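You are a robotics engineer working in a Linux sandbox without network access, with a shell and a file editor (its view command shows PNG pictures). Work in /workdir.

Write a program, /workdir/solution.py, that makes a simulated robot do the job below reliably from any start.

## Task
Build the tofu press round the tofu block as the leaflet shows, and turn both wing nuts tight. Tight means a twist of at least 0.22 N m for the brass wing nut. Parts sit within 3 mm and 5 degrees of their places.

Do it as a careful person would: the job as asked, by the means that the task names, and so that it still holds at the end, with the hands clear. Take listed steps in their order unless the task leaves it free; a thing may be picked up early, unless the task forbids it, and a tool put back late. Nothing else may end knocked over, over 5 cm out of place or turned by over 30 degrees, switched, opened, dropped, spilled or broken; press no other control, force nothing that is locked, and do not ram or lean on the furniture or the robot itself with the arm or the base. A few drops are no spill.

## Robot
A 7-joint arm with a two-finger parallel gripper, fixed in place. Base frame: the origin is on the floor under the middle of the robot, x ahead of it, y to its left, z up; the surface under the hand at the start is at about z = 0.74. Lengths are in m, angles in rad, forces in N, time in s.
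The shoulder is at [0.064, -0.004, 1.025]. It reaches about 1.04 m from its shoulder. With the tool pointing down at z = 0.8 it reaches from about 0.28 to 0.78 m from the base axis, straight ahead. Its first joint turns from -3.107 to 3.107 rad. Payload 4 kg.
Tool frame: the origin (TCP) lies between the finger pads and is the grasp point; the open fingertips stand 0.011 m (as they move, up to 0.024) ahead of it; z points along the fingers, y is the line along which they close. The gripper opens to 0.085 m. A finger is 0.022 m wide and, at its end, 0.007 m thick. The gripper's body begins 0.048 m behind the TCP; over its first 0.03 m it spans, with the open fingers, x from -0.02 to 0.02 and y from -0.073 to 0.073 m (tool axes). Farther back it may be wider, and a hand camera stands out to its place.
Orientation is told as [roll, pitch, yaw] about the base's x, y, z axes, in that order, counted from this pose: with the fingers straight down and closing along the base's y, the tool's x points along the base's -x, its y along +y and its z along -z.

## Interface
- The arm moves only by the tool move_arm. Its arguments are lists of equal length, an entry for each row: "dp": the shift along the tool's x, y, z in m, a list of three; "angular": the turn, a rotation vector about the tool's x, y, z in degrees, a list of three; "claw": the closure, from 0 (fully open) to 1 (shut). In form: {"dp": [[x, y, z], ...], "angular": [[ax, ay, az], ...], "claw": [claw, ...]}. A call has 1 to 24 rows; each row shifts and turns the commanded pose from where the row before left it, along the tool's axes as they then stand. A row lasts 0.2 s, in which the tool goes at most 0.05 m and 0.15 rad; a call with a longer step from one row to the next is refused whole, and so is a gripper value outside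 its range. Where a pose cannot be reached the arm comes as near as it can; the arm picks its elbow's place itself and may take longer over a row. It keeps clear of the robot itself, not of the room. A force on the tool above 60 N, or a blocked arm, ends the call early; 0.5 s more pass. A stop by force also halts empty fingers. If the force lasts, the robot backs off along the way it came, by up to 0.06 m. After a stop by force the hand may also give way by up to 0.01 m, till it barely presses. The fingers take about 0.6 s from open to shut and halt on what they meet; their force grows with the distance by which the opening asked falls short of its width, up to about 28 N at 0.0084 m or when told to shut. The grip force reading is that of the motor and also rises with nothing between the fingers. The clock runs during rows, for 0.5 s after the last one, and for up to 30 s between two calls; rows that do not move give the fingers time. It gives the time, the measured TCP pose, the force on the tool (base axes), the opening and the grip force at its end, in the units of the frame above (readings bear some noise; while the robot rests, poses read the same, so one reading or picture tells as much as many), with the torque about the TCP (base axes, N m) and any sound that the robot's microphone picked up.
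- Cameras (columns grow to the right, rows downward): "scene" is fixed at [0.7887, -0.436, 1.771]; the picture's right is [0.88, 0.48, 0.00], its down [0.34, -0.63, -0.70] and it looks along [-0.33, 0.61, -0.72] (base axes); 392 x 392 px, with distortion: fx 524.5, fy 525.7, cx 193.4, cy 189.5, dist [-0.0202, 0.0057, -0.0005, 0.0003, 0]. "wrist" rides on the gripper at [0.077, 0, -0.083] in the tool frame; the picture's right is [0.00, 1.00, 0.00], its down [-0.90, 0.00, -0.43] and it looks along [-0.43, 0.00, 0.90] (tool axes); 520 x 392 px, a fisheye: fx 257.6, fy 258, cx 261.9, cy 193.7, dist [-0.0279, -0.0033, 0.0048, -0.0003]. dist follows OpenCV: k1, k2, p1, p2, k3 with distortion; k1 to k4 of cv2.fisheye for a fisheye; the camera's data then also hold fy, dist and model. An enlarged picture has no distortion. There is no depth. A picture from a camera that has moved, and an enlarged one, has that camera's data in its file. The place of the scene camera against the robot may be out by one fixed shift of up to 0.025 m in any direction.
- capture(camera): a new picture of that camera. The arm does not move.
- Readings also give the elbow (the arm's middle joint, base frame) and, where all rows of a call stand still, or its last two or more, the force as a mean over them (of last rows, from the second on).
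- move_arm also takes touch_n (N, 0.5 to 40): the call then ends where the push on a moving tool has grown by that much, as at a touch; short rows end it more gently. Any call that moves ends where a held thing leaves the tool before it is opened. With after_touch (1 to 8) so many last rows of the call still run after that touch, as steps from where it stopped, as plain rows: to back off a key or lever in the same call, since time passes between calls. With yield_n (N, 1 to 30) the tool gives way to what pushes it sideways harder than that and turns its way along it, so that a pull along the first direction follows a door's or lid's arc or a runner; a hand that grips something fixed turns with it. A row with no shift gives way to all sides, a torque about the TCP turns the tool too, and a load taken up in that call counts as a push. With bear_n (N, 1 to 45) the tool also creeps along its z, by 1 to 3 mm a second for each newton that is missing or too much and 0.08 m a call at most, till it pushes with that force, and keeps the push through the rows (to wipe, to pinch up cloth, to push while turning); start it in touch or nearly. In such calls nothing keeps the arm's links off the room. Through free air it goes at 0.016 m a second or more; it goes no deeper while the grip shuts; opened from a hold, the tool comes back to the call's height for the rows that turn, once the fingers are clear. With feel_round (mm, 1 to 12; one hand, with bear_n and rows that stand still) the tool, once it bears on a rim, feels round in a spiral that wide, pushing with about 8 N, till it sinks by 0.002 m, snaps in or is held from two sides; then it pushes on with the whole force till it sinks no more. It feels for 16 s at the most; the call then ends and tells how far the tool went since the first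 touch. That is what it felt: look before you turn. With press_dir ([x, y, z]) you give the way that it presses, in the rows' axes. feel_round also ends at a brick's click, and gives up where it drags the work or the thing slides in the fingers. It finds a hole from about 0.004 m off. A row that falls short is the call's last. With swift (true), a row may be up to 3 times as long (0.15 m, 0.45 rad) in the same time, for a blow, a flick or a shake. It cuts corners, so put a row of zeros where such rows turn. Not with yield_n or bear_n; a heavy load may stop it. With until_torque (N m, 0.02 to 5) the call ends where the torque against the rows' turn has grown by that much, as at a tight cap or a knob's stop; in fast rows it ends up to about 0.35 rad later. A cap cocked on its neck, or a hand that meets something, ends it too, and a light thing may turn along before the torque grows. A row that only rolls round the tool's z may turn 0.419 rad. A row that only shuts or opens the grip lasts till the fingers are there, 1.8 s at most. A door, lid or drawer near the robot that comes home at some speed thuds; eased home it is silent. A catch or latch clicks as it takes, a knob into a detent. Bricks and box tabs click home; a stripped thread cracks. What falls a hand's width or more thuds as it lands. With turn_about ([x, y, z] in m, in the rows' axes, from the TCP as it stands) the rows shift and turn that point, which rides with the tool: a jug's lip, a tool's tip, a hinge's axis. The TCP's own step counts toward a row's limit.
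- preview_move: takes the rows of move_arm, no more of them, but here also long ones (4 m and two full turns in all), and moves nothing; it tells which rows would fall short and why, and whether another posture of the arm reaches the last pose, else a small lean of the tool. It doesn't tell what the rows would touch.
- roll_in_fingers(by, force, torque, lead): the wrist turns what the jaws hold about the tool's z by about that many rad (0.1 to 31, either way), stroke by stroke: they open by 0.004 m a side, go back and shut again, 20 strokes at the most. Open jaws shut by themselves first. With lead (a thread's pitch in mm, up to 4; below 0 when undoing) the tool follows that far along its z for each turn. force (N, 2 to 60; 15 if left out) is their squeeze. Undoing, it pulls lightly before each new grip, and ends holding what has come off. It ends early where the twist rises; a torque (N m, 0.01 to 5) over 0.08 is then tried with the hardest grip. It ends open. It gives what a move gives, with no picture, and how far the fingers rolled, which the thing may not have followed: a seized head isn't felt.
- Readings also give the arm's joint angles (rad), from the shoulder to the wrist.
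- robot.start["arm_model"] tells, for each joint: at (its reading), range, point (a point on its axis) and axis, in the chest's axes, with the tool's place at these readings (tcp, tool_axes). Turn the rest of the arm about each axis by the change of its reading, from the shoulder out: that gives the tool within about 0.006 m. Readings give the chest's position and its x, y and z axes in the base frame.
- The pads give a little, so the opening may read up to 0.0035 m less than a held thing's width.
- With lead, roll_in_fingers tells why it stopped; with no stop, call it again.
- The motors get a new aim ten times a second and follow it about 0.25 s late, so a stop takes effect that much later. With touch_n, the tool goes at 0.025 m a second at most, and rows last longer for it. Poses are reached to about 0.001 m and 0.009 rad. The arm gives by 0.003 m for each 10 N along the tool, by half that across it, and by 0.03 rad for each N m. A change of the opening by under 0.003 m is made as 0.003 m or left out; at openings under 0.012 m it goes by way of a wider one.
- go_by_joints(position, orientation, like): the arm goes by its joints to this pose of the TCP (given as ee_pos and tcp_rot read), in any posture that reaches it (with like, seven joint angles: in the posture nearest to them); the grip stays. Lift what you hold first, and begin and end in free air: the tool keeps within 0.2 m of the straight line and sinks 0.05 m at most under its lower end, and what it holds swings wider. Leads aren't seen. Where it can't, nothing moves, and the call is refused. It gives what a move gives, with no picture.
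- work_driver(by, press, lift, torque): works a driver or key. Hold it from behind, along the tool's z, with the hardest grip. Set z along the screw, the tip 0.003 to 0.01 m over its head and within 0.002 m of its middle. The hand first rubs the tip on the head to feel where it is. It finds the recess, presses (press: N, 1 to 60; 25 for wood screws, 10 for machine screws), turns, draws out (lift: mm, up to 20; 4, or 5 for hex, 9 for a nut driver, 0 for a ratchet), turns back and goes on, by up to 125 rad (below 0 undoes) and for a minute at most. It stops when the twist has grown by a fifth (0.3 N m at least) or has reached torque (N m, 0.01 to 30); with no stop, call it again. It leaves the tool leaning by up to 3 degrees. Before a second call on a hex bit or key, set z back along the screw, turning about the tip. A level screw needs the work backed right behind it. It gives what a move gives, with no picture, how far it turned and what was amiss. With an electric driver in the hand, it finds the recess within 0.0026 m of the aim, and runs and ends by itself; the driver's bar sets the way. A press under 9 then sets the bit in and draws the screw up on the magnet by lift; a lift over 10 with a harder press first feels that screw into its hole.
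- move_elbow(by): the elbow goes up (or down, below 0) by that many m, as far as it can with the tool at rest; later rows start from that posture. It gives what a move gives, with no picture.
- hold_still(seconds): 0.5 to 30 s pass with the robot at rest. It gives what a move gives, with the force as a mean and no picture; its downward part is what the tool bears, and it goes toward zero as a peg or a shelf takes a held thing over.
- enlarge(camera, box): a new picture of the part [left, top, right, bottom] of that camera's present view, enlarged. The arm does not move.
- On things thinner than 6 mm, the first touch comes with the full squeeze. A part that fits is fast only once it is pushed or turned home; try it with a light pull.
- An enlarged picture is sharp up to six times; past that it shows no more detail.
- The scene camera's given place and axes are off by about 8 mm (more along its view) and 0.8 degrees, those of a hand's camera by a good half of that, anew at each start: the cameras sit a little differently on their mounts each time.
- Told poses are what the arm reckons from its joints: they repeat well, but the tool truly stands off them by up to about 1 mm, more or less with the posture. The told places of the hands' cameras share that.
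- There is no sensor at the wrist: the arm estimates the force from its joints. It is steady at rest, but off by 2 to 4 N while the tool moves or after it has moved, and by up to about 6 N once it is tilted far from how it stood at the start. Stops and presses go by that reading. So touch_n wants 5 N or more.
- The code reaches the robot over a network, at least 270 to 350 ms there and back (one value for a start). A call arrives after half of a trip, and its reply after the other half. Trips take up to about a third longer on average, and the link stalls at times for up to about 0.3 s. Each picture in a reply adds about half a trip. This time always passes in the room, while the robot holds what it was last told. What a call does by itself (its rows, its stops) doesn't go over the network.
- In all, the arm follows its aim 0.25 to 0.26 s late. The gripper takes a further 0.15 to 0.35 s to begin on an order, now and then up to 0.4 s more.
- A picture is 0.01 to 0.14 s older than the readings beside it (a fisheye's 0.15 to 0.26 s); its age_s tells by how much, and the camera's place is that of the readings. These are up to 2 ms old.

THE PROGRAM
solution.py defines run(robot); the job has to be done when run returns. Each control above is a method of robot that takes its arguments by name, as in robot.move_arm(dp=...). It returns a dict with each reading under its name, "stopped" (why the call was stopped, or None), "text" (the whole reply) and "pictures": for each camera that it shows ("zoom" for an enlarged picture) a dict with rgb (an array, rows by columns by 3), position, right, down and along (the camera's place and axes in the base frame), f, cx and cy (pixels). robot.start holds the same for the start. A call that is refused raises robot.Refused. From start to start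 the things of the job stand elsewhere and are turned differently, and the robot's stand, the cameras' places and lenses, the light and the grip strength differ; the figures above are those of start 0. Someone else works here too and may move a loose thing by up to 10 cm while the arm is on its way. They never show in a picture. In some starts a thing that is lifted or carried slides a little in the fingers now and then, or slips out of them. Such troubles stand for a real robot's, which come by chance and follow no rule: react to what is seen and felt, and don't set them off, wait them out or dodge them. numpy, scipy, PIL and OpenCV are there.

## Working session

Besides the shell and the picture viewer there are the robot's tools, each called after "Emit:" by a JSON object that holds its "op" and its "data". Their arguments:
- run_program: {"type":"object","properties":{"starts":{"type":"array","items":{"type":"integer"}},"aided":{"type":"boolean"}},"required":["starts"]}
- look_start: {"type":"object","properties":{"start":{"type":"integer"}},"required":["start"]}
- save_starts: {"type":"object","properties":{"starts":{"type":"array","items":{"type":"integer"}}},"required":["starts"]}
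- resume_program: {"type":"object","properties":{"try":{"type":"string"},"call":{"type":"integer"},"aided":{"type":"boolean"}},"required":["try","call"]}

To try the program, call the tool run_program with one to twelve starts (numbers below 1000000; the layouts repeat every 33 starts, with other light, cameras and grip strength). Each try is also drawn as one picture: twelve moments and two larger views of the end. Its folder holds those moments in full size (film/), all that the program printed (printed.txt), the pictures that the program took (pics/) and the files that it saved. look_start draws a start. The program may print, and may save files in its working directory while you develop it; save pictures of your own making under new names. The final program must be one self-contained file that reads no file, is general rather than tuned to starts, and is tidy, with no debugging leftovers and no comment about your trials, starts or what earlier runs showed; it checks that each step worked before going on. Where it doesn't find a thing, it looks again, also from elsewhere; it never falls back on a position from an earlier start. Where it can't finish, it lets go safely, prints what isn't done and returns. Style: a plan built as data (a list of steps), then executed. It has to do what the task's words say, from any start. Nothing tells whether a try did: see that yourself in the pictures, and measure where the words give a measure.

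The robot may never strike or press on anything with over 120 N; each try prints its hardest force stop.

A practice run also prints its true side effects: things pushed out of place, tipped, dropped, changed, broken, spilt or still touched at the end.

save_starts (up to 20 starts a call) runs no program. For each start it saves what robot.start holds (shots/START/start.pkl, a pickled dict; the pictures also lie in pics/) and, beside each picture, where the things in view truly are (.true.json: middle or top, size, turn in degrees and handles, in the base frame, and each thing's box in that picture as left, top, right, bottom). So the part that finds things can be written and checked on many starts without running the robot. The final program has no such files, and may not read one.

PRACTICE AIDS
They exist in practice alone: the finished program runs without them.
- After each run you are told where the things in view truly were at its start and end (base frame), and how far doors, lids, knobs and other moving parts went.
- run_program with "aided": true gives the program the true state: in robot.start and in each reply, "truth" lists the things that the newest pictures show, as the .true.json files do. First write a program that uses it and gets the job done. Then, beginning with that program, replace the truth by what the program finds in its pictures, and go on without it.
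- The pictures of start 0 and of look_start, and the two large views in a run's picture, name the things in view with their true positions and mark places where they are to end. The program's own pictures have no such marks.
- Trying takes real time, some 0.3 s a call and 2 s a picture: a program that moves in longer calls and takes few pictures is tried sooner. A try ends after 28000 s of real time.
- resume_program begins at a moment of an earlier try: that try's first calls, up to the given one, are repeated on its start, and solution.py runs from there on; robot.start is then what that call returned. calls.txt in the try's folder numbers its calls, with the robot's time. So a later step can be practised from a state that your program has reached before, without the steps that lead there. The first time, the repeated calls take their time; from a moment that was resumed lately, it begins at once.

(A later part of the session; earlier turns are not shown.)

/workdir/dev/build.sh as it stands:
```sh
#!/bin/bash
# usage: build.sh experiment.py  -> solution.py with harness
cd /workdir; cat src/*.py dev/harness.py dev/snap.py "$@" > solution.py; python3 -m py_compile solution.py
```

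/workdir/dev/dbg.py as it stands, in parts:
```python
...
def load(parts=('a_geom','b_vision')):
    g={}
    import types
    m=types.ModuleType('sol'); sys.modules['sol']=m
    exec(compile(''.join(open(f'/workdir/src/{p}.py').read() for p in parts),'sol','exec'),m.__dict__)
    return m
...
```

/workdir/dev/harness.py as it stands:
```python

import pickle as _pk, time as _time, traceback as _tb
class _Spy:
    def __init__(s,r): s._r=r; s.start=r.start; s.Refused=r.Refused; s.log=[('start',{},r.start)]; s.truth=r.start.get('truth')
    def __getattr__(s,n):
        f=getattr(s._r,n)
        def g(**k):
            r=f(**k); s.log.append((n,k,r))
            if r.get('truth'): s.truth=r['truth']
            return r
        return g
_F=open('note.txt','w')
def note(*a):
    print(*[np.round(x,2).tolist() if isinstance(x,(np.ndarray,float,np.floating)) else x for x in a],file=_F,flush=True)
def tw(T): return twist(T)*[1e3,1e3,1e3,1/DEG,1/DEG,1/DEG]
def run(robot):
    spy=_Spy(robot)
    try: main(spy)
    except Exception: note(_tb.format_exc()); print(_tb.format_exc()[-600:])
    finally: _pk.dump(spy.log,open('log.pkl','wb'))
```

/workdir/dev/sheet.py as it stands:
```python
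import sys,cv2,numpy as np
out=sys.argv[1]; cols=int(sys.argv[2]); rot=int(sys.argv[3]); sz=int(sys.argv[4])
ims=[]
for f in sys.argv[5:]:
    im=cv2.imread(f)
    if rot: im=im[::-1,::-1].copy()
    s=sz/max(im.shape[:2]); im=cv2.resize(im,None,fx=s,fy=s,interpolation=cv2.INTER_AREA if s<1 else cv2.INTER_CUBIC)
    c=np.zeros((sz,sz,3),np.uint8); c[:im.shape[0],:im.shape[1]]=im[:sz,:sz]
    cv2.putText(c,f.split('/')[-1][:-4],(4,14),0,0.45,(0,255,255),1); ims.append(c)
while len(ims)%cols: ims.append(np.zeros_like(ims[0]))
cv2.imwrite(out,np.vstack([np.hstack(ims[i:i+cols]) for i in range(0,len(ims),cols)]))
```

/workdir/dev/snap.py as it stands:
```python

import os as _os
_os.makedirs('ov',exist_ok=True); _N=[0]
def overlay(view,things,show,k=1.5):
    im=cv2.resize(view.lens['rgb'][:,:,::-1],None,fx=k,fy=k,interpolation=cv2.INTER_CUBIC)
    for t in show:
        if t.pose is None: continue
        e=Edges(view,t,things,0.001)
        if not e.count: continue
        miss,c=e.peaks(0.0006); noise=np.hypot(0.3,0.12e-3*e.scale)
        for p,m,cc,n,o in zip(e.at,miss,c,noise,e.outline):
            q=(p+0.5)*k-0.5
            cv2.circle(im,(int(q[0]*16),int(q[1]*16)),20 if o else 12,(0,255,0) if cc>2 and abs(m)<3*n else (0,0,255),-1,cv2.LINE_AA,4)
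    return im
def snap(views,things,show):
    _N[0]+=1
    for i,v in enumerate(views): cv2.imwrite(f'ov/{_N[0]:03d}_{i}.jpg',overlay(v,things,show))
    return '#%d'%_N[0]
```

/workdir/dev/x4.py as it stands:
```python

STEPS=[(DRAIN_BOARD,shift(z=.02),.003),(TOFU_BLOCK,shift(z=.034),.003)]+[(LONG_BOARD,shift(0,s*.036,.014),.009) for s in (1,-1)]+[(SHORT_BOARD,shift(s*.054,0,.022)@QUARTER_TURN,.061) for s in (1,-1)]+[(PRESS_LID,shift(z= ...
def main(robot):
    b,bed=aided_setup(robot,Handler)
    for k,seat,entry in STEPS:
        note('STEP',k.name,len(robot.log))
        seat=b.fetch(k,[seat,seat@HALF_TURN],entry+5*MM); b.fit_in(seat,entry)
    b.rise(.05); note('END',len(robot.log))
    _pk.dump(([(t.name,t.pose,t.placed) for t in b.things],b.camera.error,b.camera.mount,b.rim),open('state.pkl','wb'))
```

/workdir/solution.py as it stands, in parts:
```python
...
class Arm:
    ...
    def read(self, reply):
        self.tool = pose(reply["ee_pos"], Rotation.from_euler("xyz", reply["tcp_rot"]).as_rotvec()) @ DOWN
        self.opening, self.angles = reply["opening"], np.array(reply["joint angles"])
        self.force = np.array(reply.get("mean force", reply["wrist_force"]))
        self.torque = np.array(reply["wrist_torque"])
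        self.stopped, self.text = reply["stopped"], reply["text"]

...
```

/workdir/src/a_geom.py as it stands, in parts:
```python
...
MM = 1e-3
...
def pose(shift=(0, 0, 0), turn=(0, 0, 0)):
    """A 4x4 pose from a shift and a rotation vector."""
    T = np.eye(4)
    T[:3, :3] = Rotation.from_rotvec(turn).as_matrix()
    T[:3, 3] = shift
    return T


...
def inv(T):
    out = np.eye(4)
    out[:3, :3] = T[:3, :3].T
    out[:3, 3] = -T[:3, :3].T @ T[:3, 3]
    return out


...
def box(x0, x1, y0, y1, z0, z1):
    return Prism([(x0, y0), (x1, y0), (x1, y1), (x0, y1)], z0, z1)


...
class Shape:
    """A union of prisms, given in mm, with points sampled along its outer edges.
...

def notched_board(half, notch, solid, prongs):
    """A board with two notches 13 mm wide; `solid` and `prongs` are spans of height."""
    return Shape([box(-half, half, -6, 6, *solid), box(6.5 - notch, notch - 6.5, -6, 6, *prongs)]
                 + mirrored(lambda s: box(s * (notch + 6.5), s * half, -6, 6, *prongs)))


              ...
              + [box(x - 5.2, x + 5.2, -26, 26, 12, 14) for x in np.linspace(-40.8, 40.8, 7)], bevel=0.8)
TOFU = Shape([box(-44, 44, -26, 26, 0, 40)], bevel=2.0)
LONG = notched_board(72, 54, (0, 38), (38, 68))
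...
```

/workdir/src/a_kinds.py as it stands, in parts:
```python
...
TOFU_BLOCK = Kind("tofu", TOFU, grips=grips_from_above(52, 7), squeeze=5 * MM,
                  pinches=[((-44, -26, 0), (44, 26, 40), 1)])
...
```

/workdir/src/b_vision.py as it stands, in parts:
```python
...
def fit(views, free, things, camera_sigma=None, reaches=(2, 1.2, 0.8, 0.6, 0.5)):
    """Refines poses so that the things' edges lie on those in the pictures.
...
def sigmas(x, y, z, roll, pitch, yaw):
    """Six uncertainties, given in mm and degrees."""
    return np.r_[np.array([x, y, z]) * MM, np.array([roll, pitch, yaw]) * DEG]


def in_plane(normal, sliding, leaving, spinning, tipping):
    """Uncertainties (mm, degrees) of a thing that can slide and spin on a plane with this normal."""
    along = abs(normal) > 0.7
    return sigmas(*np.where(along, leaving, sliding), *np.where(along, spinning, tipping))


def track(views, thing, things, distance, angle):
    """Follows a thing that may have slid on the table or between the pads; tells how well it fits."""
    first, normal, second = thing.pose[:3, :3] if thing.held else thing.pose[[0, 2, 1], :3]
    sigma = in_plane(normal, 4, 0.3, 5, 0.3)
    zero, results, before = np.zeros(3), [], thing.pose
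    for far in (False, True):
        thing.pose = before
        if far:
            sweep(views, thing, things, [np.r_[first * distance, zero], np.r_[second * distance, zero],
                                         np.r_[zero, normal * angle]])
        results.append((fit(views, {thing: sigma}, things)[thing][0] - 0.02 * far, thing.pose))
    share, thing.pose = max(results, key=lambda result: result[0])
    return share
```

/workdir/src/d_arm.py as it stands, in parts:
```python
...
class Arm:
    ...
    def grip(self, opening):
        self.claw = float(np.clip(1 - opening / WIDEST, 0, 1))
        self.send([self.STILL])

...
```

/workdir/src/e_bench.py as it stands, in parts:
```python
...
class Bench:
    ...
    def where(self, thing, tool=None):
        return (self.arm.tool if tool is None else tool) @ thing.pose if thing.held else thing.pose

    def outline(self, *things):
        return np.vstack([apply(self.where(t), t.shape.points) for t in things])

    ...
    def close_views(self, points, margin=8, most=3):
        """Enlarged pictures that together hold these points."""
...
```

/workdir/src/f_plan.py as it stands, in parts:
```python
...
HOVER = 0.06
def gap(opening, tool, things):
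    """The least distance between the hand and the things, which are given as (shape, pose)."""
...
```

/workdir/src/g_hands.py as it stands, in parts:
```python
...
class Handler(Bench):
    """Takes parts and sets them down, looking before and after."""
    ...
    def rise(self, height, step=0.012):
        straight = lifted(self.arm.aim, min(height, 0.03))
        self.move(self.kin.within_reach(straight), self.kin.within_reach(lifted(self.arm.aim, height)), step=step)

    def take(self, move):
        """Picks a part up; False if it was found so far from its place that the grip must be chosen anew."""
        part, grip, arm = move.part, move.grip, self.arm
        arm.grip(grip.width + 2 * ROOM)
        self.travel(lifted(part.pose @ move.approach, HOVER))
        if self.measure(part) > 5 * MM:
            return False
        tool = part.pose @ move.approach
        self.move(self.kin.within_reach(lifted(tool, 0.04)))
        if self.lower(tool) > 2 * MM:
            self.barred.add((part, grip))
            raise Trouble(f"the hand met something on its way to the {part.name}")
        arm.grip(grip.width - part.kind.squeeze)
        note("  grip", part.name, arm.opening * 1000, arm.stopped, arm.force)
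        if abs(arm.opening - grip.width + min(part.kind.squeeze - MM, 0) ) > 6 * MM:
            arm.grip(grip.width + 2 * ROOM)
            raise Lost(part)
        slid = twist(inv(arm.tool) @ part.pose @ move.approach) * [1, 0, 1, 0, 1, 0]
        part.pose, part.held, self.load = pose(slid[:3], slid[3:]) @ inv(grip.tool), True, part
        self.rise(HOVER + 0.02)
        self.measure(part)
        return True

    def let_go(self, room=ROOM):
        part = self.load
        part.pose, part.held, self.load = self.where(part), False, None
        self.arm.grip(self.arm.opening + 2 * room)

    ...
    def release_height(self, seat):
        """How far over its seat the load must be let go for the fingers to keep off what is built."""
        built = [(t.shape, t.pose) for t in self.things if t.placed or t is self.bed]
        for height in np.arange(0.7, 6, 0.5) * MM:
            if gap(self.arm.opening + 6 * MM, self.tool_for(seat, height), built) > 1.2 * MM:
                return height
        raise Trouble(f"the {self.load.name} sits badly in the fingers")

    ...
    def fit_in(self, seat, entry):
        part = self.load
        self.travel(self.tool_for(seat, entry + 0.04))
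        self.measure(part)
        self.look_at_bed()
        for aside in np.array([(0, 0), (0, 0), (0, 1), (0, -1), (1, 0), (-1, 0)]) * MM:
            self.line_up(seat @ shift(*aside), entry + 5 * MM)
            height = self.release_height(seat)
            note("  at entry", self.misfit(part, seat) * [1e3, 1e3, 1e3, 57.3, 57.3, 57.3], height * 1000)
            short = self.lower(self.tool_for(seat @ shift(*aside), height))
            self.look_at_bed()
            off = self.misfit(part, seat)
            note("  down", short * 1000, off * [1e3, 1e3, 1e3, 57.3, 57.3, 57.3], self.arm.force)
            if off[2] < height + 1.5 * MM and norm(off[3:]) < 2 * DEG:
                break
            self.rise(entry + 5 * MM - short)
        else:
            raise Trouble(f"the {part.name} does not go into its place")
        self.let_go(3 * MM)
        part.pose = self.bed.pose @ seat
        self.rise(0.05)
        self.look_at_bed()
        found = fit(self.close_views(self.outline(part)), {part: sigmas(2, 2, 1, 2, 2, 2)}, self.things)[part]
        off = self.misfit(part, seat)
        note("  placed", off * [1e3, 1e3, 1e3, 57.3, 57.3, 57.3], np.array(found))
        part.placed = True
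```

View /workdir/out/a.png

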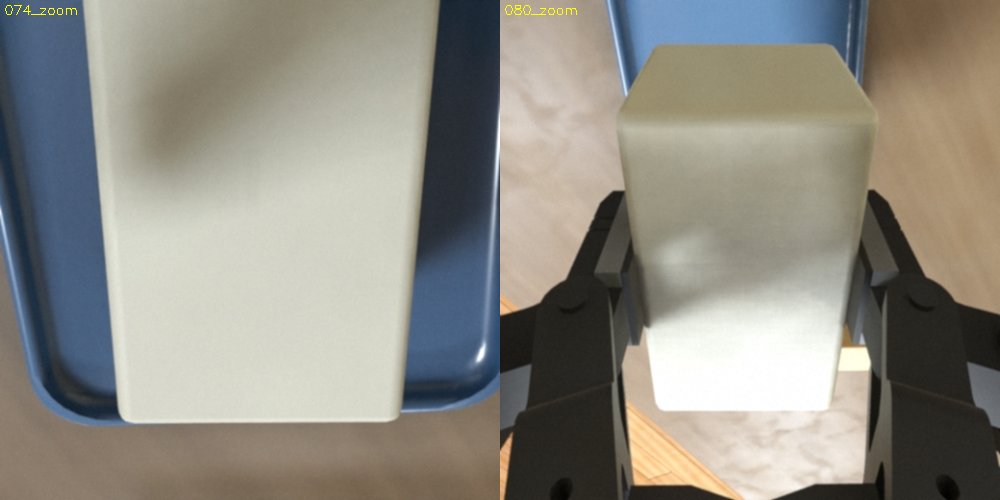

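```bash
cd /workdir; cat > dev/replay.py <<'E'
"""usage: replay.py runfolder : runs solution.py on the logged replies, in /tmp/rp"""
import sys,pickle,os,types,shutil
run=os.path.abspath(sys.argv[1]); log=pickle.load(open(run+'/log.pkl','rb'))
shutil.rmtree('/tmp/rp',ignore_errors=True); os.makedirs('/tmp/rp'); os.chdir('/tmp/rp')
class End(BaseException): pass
class R:
    class Refused(Exception): pass
    start=log[0][2]; i=0
    def __getattr__(s,n):
        def g(**k):
            R.i+=1
            if R.i>=len(log): raise End('log over')
            if log[R.i][0]!=n: raise End(f'call {R.i}: {n} but log has {log[R.i][0]}')
            if isinstance(log[R.i][2],str): raise R.Refused(log[R.i][2])
            return log[R.i][2]
        return g
m=types.ModuleType('sol'); sys.modules['sol']=m
exec(compile(open('/workdir/solution.py').read(),'/workdir/solution.py','exec'),m.__dict__)
m._pk=types.SimpleNamespace(dump=lambda *a:None,load=pickle.load)
try: m.run(R())
except End as e: print('END',e)
E
python3 - <<'E'
s=open('/workdir/dev/harness.py').read()
s=s.replace("            r=f(**k); s.log.append((n,k,r))\n","            try: r=f(**k)\n            except s.Refused as e: s.log.append((n,k,str(e))); note('REFUSED',n,str(e)[:200]); raise\n            s.log.append((n,k,r))\n")
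open('/workdir/dev/harness.py','w').write(s)
s=open('/workdir/src/b_vision.py').read()
s=s.replace("    share, thing.pose = max(","    note('   track',[round(r[0],2) for r in results])\n    share, thing.pose = max(")
open('/workdir/src/b_vision.py','w').write(s)
E
dev/build.sh dev/aid.py dev/x4.py; time python3 dev/replay.py runs/017_start2 | tail -2; tail -22 /tmp/rp/note.txt | head -8; ls /tmp/rp/ov;  python3 dev/sheet.py out/a.png 2 0 700 $(ls /tmp/rp/ov/* | tail -2)
```

```text
sol.Lost: the tofu is not where it was

 move tofu True 0.21 [409.97, -132.78, 744.89, -0.08, -0.05, -120.01] [416.65, 99.4, 773.96, 0.05, 0.08, 115.67]
   track [np.float64(0.93), np.float64(0.91)]
  measure #9 tofu 0.93 [-0.25, 1.2, -0.9, -0.06, 0.15, -0.14]
  grip tofu 46.8 None [-0.54, -0.42, 1.21]
   track [np.float64(0.46), np.float64(0.53)]
  measure #10 tofu 0.53 [4.15, 0.15, -7.97, 0.07, -0.09, -0.21]
Traceback (most recent call last):
  File "/workdir/solution.py", line 1132, in run
001_0.jpg
002_0.jpg
002_1.jpg
003_0.jpg
003_1.jpg
004_0.jpg
004_1.jpg
005_0.jpg
005_1.jpg
006_0.jpg
006_1.jpg
007_0.jpg
007_1.jpg
008_0.jpg
008_1.jpg
009_0.jpg
009_1.jpg
010_0.jpg
real	0m5.116s
user	0m7.199s
sys	0m0.146s
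```

View /workdir/out/a.png

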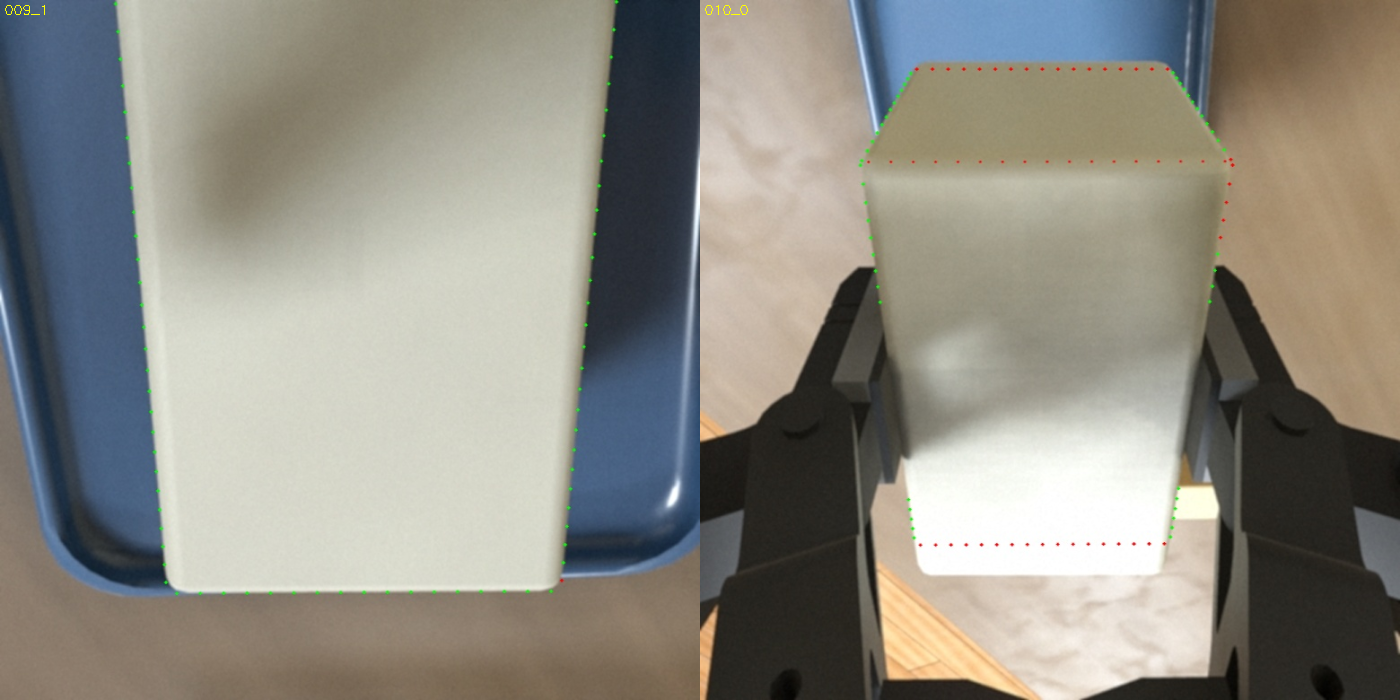

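```bash
cd /workdir; cat > dev/r1.py <<'E'
_m=Handler.measure
def _meas(self,thing):
    if thing.kind is TOFU_BLOCK and thing.held:
        v=self.close_views(self.outline(thing),14); p0=thing.pose
        for w in (23.5,24,24.5,25):
          for l in (44,45):
            for h in (40,41):
              thing.shape=Shape([box(-l,l,-w,w,0,h)],bevel=2); thing.pose=p0
              q=fit(v,{thing:in_plane(thing.pose[1,:3],4,.3,5,.3)},self.things); note(w,l,h,np.array(q[thing]),tw(inv(p0)@thing.pose),snap(v,self.things,[thing]))
        raise SystemExit
    return _m(self,thing)
Handler.measure=_meas
E
dev/build.sh dev/aid.py dev/x4.py dev/r1.py; python3 dev/replay.py runs/017_start2 | tail -2; tail -16 /tmp/rp/note.txt
```

```text
23.5 44 40 [0.97, 0.22] [0.46, -0.05, -0.99, 0.07, -0.13, -0.19] #10
23.5 44 41 [0.93, 0.22] [0.75, 0.02, -1.86, 0.13, -0.22, -0.21] #11
23.5 45 40 [0.96, 0.22] [1.47, -0.06, -0.99, 0.07, -0.14, -0.19] #12
23.5 45 41 [0.93, 0.22] [1.74, 0.01, -1.85, 0.13, -0.22, -0.21] #13
24 44 40 [0.93, 0.23] [1.03, -0.06, -2.47, 0.02, -0.11, -0.17] #14
24 44 41 [0.95, 0.23] [1.24, 0.01, -3.37, 0.1, -0.15, -0.2] #15
24 45 40 [0.95, 0.22] [2.03, -0.07, -2.47, 0.02, -0.09, -0.16] #16
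24 45 41 [0.95, 0.22] [2.24, 0.01, -3.37, 0.1, -0.15, -0.2] #17
24.5 44 40 [0.87, 0.23] [1.64, -0.13, -4.09, 0.01, -0.65, -0.02] #18
24.5 44 41 [0.93, 0.23] [1.79, -0.03, -4.83, 0.01, -0.11, -0.18] #19
24.5 45 40 [0.85, 0.23] [2.65, -0.13, -4.1, 0.01, -0.65, -0.02] #20
24.5 45 41 [0.94, 0.23] [2.78, -0.03, -4.82, 0.02, -0.12, -0.17] #21
25 44 40 [0.37, 0.2] [0.53, -0.0, -1.07, -0.02, -0.38, 0.0] #22
25 44 41 [0.44, 0.21] [0.43, -0.08, -1.98, -0.03, 1.09, 0.03] #23
25 45 40 [0.49, 0.19] [0.89, -0.05, 1.28, 0.02, -0.8, 0.03] #24
25 45 41 [0.4, 0.19] [0.84, 0.04, 2.02, 0.0, -1.55, -0.0] #25
```

```bash
cd /workdir; python3 - <<'E'
s=open('/workdir/src/a_geom.py').read()
s=s.replace('''def notched_board(''','''def tofu_block(width):
    return Shape([box(-44, 44, -width / 2, width / 2, 0, 40)], bevel=2.0)


def notched_board(''')
s=s.replace("TOFU = Shape([box(-44, 44, -26, 26, 0, 40)], bevel=2.0)","TOFU = tofu_block(52)")
open('/workdir/src/a_geom.py','w').write(s)
s=open('/workdir/src/g_hands.py').read()
s=s.replace('''        self.rise(HOVER + 0.02)
''','''        if part.kind is TOFU_BLOCK:
            part.shape = tofu_block(arm.opening / MM)
        self.rise(HOVER + 0.02)
''')
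s=s.replace('''        part.pose, part.held, self.load = self.where(part), False, None
        self.arm.grip(self.arm.opening + 2 * room)''','''        part.pose, part.shape, part.held, self.load = self.where(part), part.kind.shape, False, None
        self.arm.grip(self.width + 2 * room)''')
s=s.replace("        self.rise(HOVER + 0.02)\n","        self.width = grip.width\n        self.rise(HOVER + 0.02)\n")
s=s.replace("gap(self.arm.opening + 6 * MM","gap(self.width + 6 * MM")
s=s.replace('''        found = fit(self.close_views(self.outline(part)), {part: sigmas(2, 2, 1, 2, 2, 2)}, self.things)[part]''','''        views = self.close_views(self.outline(part))
        found = fit(views, {part: sigmas(2, 2, 1, 1, 1, 2)}, self.things, reaches=(1.2, 0.8, 0.6, 0.5))[part]''')
s=s.replace('note("  placed", off','note("  placed", snap(views, self.things, [part]), off')
open('/workdir/src/g_hands.py','w').write(s)
s=open('/workdir/src/b_vision.py').read()
s=s.replace("    note('   track',[round(r[0],2) for r in results])\n","")
open('/workdir/src/b_vision.py','w').write(s)
E
dev/build.sh dev/aid.py dev/x4.py
```

```text
(no output)
```

Emit:
{"op": "run_program", "data": {"starts": [2], "aided": true}}

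```text
start 2: the program ran to its end; ended at 394 s after 255 calls; force stops 0; side effects: tp end1 is still touched; picture: runs/018_start2/film.png
truly, at the start (base frame, m): steel press bed middle [0.417, 0.099, 0.805], turned 116.0 degrees; slatted drain board middle [0.601, 0.104, 0.747], turned -107.0 degrees; firm tofu block middle [0.411, -0.133, 0.765], turned -120.0 degrees; long side board middle [0.57, 0.385, 0.78], turned -124.0 degrees; long side board middle [0.612, 0.357, 0.78], turned -124.0 degrees; short end board middle [0.487, 0.441, 0.776], turned -124.0 degrees; short end board middle [0.529, 0.413, 0.776], turned -124.0 degrees; press lid middle [0.357, -0.296, 0.755], turned -29.0 degrees; dark cross bar middle [0.591, -0.147, 0.747], turned 80.0 degrees; brass wing nut middle [0.348, 0.27, 0.749], turned -104.0 degrees; brass wing nut middle [0.301, 0.436, 0.749], turned 60.0 degrees; blue tofu dish middle [0.411, -0.133, 0.745], turned -117.0 degrees; leaflet middle [0.794, 0.058, 0.873], turned -91.0 degrees; board rack middle [0.549, 0.399, 0.749], turned -124.0 degrees
truly, at the end (base frame, m): steel press bed middle [0.417, 0.099, 0.805], turned 116.0 degrees; slatted drain board middle [0.417, 0.099, 0.765], turned 116.0 degrees; firm tofu block middle [0.417, 0.099, 0.792], turned 116.0 degrees; long side board middle [0.385, 0.084, 0.788], turned 116.0 degrees; long side board middle [0.449, 0.115, 0.788], turned 116.0 degrees; short end board middle [0.487, 0.441, 0.776], turned -124.0 degrees; short end board middle [0.392, 0.148, 0.862], turned 26.0 degrees; press lid middle [0.357, -0.296, 0.755], turned -29.0 degrees; dark cross bar middle [0.591, -0.147, 0.747], turned 80.0 degrees; brass wing nut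 middle [0.348, 0.27, 0.749], turned -104.0 degrees; brass wing nut middle [0.301, 0.436, 0.749], turned 60.0 degrees; board rack middle [0.549, 0.399, 0.749], turned -124.0 degrees; blue tofu dish middle [0.412, -0.133, 0.745], turned -117.0 degrees; leaflet middle [0.794, 0.058, 0.873], turned -91.0 degrees
Traceback (most recent call last):
  File "solution.py", line 1139, in run
    try: main(spy)
         ~~~~^^^^^
  File "solution.py", line 1194, in main
    seat=b.fetch(k,[seat,seat@HALF_TURN],entry+5*MM); b.fit_in(seat,entry)
                                                      ~~~~~~~~^^^^^^^^^^^^
  File "solution.py", line 1110, in fit_in
    raise Trouble(f"the {part.name} does not go into its place")
<run_path>.Trouble: the short board does not go into its place
```

```bash
cd /workdir; tail -n +14 $(ls -d runs/*|tail -1)/note.txt
```

```text
  bed #8 [0.04, -0.1, 0.28, 0.02, 0.01, -0.06] [0.88, 0.78] [-0.06, -0.17, 0.11, -0.07, 0.03, -0.04] [0.79, 0.81]
  at entry [-0.57, -0.14, 7.57, -0.16, 0.14, -0.02] 0.7
  bed #9 [0.27, 0.05, 0.11, -0.04, -0.01, 0.12] [0.91, 1.0] [0.53, -0.56, -0.75, 0.02, -0.46, 0.01] [0.85, 0.75]
  down 0.0 [0.3, -0.77, -0.39, -0.1, -0.32, -0.14] [-0.44, 0.5, -0.78]
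  bed #10 [0.04, -0.07, -0.23, 0.03, 0.09, -0.13] [0.95, 0.95]
  placed #11 [-0.63, 0.58, 0.69, 0.16, -0.64, -0.01] [0.56, 0.56]
STEP tofu 61
 move tofu True 0.21 [411.08, -131.04, 745.12, -0.07, -0.05, -119.61] [416.78, 99.29, 773.23, 0.02, -0.01, 115.94]
  measure #12 tofu 0.72 [-0.04, 1.52, -0.1, -0.05, 0.06, -0.28]
  grip tofu 46.8 None [0.21, -1.06, 1.35]
  measure #13 tofu 0.95 [2.38, -0.02, -2.19, -0.01, -0.1, 0.02]
  measure #14 tofu 0.98 [-0.18, -0.02, -0.02, -0.09, 0.16, 0.09]
  bed #15 [-0.08, -0.07, 0.12, 0.03, -0.05, 0.05] [0.98, 0.56] [-0.06, -0.02, 0.01, -0.04, 0.03, 0.01] [0.94, 0.25]
  bed #16 [0.04, 0.18, -0.37, 0.01, -0.07, -0.1] [0.96, 0.66] [-0.05, -0.03, 0.03, 0.01, -0.16, -0.06] [0.97, 0.4]
  at entry [-0.16, 0.22, 8.26, -0.05, 0.23, 0.31] 0.7
  bed #17 [0.14, 0.01, 0.34, 0.01, 0.02, 0.09] [0.96, 0.69] [-0.04, -0.0, 0.07, 0.03, 0.08, 0.02] [0.97, 0.41]
  down 0.0 [-0.26, 0.15, 0.79, -0.02, 0.3, 0.25] [0.32, 0.25, -1.5]
  bed #18 [-0.2, -0.14, -0.04, -0.01, 0.06, 0.01] [0.96, 0.79]
  placed #19 [-0.39, 0.42, -2.85, 0.24, 0.32, 0.16] [0.98, 0.3]
STEP long board 93
 move long board True 0.26 [568.99, 384.15, 745.94, 0.01, 0.01, -124.45] [384.48, 83.44, 753.31, 0.08, -0.0, 115.98]
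  measure #20 long board 0.92 [-1.3, 0.22, 0.09, -0.03, -0.04, 0.5]
  grip long board 12.0 None [-0.35, -0.17, 0.65]
  measure #21 long board 0.95 [0.15, -0.08, -1.21, 0.0, -0.19, 0.07]
  measure #22 long board 0.99 [0.12, 0.01, -0.4, -0.02, -0.51, 0.06]
  bed #23 [0.19, 0.21, 0.11, -0.04, -0.05, -0.0] [0.97, 0.72] [-0.01, -0.04, -0.05, -0.06, 0.01, -0.04] [1.0, 0.26]
  bed #24 [-0.03, -0.25, 0.07, -0.03, -0.02, 0.05] [0.94, 0.68] [-0.15, 0.03, 0.16, 0.02, 0.06, 0.02] [1.0, 0.28]
  at entry [-0.82, 0.43, 15.26, -0.02, 0.21, -0.24] 0.7
  bed #25 [-0.15, 0.05, 0.03, -0.03, -0.01, -0.07] [0.98, 0.76] [-0.46, 0.06, 0.35, 0.06, 0.28, -0.02] [1.0, 0.31]
  down 0.0 [-0.53, -0.18, 1.9, 0.07, 0.5, -0.07] [-0.44, -0.24, -0.4]
  bed #26 [0.05, -0.08, 0.08, 0.0, 0.01, 0.04] [0.95, 0.69]
  placed #27 [-0.45, 0.21, -0.28, 0.16, 0.06, -0.19] [0.96, 0.31]
STEP long board 125
 move long board True 0.32 [610.82, 355.88, 745.92, 0.02, 0.01, -124.26] [449.22, 115.05, 753.62, 0.09, -0.14, 116.01]
  measure #28 long board 0.91 [-1.33, -0.35, 0.04, 0.01, -0.1, 0.36]
  grip long board 12.0 None [-0.54, 1.05, 0.24]
  measure #29 long board 0.99 [-0.08, -0.15, -1.24, -0.04, -0.05, -0.03]
  measure #30 long board 0.99 [0.12, -0.23, -0.43, -0.24, -0.5, 0.18]
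  bed #31 [-0.08, -0.16, -0.22, 0.02, -0.03, -0.03] [0.99, 0.5] [-0.03, -0.31, 0.05, -0.28, 0.03, 0.01] [1.0, 0.26]
  bed #32 [0.07, 0.13, 0.08, 0.03, -0.03, -0.03] [0.98, 0.54] [-0.13, -0.08, 0.13, -0.1, 0.04, -0.0] [0.99, 0.29]
  at entry [-0.7, -0.37, 14.74, -0.26, 0.12, -0.12] 0.7
  bed #33 [-0.17, -0.07, 0.21, 0.02, -0.03, 0.04] [0.94, 0.62] [-1.21, -0.16, 1.08, -0.12, 0.6, 0.04] [0.98, 0.34]
  down 0.0 [-1.22, -0.07, 2.73, -0.28, 0.64, 0.0] [-0.68, 0.58, -1.33]
  bed #34 [0.06, 0.16, -0.01, 0.03, -0.02, 0.01] [0.96, 0.55] [1.14, -0.0, -0.97, -0.03, -0.58, -0.02] [0.98, 0.29]
  bed #35 [0.02, -0.24, -0.21, 0.02, -0.01, -0.02] [0.96, 0.53] [0.09, -0.02, -0.13, -0.0, -0.0, -0.01] [1.0, 0.29]
  at entry [-0.5, 0.64, 14.75, 0.03, 0.26, -0.13] 0.7
  bed #36 [0.17, 0.1, 0.16, 0.02, 0.01, -0.01] [0.96, 0.56] [-1.7, 0.14, 1.0, 0.1, 1.0, 0.01] [0.97, 0.31]
  down 0.0 [-2.24, -0.61, 6.15, 0.11, 1.76, -0.05] [-1.63, 2.21, 6.38]
  bed #37 [0.19, 0.05, -0.18, 0.02, -0.04, -0.01] [0.96, 0.55] [1.13, -0.03, -1.02, -0.03, -0.49, -0.05] [0.99, 0.29]
  bed #38 [-0.1, 0.02, 0.05, 0.01, -0.01, -0.02] [0.94, 0.53] [0.06, -0.01, -0.05, -0.01, -0.01, 0.02] [0.99, 0.29]
  at entry [-1.22, 1.24, 15.04, -0.19, 0.23, -0.01] 0.7
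  bed #39 [-0.33, -0.03, 0.46, 0.02, -0.01, -0.01] [0.93, 0.62] [-1.33, -0.1, 1.09, -0.04, 0.65, 0.02] [0.99, 0.33]
  down 0.0 [-1.0, 0.5, 2.61, -0.54, 0.66, 0.25] [0.48, 2.98, -0.27]
  bed #40 [-0.04, 0.13, -0.41, -0.02, 0.04, 0.01] [0.96, 0.56] [0.3, -0.18, -0.16, -0.18, -0.15, 0.03] [0.98, 0.3]
  at entry [-1.2, -0.26, 15.1, -0.3, 0.01, 0.04] 0.7
  bed #41 [0.16, -0.13, 0.04, -0.01, -0.0, -0.04] [0.93, 0.61] [-0.44, -0.04, 0.43, -0.02, 0.23, 0.0] [0.99, 0.35]
  down 0.0 [-1.86, -0.52, 2.8, -0.19, 0.19, 0.2] [-0.27, 0.17, -0.26]
  bed #42 [-0.04, 0.03, -0.06, 0.0, -0.0, 0.04] [0.97, 0.57] [0.51, 0.02, -0.5, -0.01, -0.27, -0.02] [0.96, 0.3]
  at entry [-0.06, -0.19, 15.55, -0.32, -0.02, 0.02] 0.7
  bed #43 [0.01, -0.1, 0.3, 0.0, 0.02, -0.03] [0.91, 0.59] [-0.51, 0.04, 0.48, 0.07, 0.16, -0.02] [0.98, 0.36]
  down 0.0 [-0.81, -0.46, 1.91, -0.24, 0.23, 0.14] [-0.59, -0.09, -1.16]
  bed #44 [0.38, 0.37, -0.55, -0.04, 0.01, 0.02] [0.91, 0.61]
  placed #45 [-0.53, -0.1, 0.27, -0.14, -0.01, 0.1] [0.98, 0.33]
STEP short board 195
 move short board True 1.46 [528.41, 413.24, 746.0, -0.0, 0.0, -124.55] [392.94, 147.95, 761.47, 0.21, 0.11, 25.94]
  measure #46 short board 1.0 [0.38, 0.18, -0.01, 0.01, -0.0, 0.55]
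  grip short board 12.0 None [-0.72, 0.1, -0.03]
  measure #47 short board 1.0 [-0.45, 0.0, -1.24, -0.07, -0.26, -0.0]
  measure #48 short board 0.99 [-0.39, 0.03, -0.22, 0.02, 0.2, 0.09]
  bed #49 [-0.36, 0.84, -0.18, 0.07, -0.0, 0.02] [0.84, 0.95] [-0.21, 0.01, -0.11, -0.03, 0.1, -0.01] [0.96, 0.23]
  bed #50 [-0.2, -0.12, -0.06, 0.12, 0.03, 0.02] [0.8, 1.08] [0.35, -0.15, 0.25, -0.06, -0.11, 0.07] [0.88, 0.23]
  at entry [-0.13, -0.09, 66.8, -0.17, -0.27, -0.05] 1.2
  bed #51 [0.03, 0.34, -0.01, 0.12, 0.11, -0.02] [0.83, 1.2] [0.77, 0.1, 0.73, 0.05, -0.08, 0.04] [1.0, 0.46]
  down 0.0 [1.25, -0.01, 2.74, -0.01, -0.47, 0.02] [-0.85, -0.1, -0.11]
  bed #52 [0.04, -0.16, -0.36, 0.09, 0.06, 0.06] [0.8, 1.08] [-0.61, -0.09, -0.68, -0.08, 0.03, -0.01] [0.96, 0.23]
  at entry [-0.06, 0.72, 66.37, -0.08, -0.24, -0.05] 1.2
  bed #53 [-0.22, 0.22, 0.31, 0.11, 0.07, -0.03] [0.81, 1.32] [0.8, 0.06, 0.83, 0.06, -0.07, 0.01] [1.0, 0.46]
  down 0.0 [1.16, 0.82, 2.77, 0.05, -0.42, -0.01] [-0.6, 0.76, -0.74]
  bed #54 [0.19, -0.06, -0.18, 0.03, -0.01, 0.06] [0.7, 1.08] [-0.73, 0.07, -0.67, 0.09, 0.12, -0.03] [0.95, 0.23]
  at entry [-0.02, 1.33, 67.46, 0.02, 0.18, -0.07] 1.2
  bed #55 [0.08, 0.0, -0.04, 0.09, 0.01, 0.02] [0.73, 1.44] [0.77, -0.03, 0.64, -0.03, -0.13, 0.04] [1.0, 0.46]
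  down 0.0 [1.06, 0.92, 3.95, -0.11, -0.04, 0.04] [1.26, -0.33, 0.62]
  bed #56 [0.05, 0.07, -0.05, -0.01, -0.03, -0.05] [0.77, 1.07] [-0.83, -0.1, -0.7, -0.09, 0.11, -0.02] [0.94, 0.23]
  at entry [0.74, -0.33, 68.12, -0.12, -0.09, -0.07] 1.2
  bed #57 [-0.3, 0.11, -0.09, 0.09, 0.03, 0.03] [0.79, 1.41] [0.7, 0.11, 0.82, 0.1, 0.01, 0.02] [1.0, 0.46]
  down 0.0 [0.87, -0.14, 4.29, 0.01, -0.05, -0.02] [0.0, 0.77, 0.55]
  bed #58 [0.39, -0.08, -0.07, -0.03, -0.01, 0.04] [0.71, 1.08] [-0.58, -0.05, -0.86, -0.03, -0.08, -0.03] [0.94, 0.23]
  at entry [1.55, 0.85, 68.77, -0.03, -0.22, -0.1] 1.2
  bed #59 [-0.4, 0.05, 0.25, 0.05, -0.0, -0.06] [0.78, 1.39] [0.56, 0.09, 0.69, 0.08, 0.02, 0.02] [1.0, 0.46]
  down 0.0 [1.68, 1.11, 4.24, 0.05, -0.13, -0.01] [-0.83, 0.64, -0.27]
  bed #60 [0.34, -0.19, -0.13, -0.03, -0.03, 0.02] [0.81, 1.08] [-0.48, -0.11, -0.61, -0.14, -0.06, -0.04] [0.95, 0.23]
  at entry [-0.8, 0.6, 68.27, -0.12, -0.28, -0.08] 1.2
  bed #61 [-0.03, 0.35, 0.27, 0.04, 0.01, -0.03] [0.88, 1.2] [0.26, 0.08, 0.49, 0.11, 0.13, 0.02] [1.0, 0.46]
  down 0.0 [0.41, 0.43, 4.81, 0.01, -0.19, -0.02] [-0.05, 0.58, 0.1]
Traceback (most recent call last):
  File "solution.py", line 1139, in run
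    try: main(spy)
         ~~~~^^^^^
  File "solution.py", line 1194, in main
    seat=b.fetch(k,[seat,seat@HALF_TURN],entry+5*MM); b.fit_in(seat,entry)
                                                      ~~~~~~~~^^^^^^^^^^^^
  File "solution.py", line 1110, in fit_in
    raise Trouble(f"the {part.name} does not go into its place")
<run_path>.Trouble: the short board does not go into its place
```

```bash
cd /workdir; R=runs/018_start2; ls $R | head -20; cd $R; python3 ../../dev/sheet.py ../../out/a.png 3 0 600 $(ls ov/029_* ov/033_* ov/047_* ov/055_*  2>/dev/null)
```

```text
calls.txt
film
film.png
log.pkl
note.txt
ov
pics
printed.txt
solution.py
```

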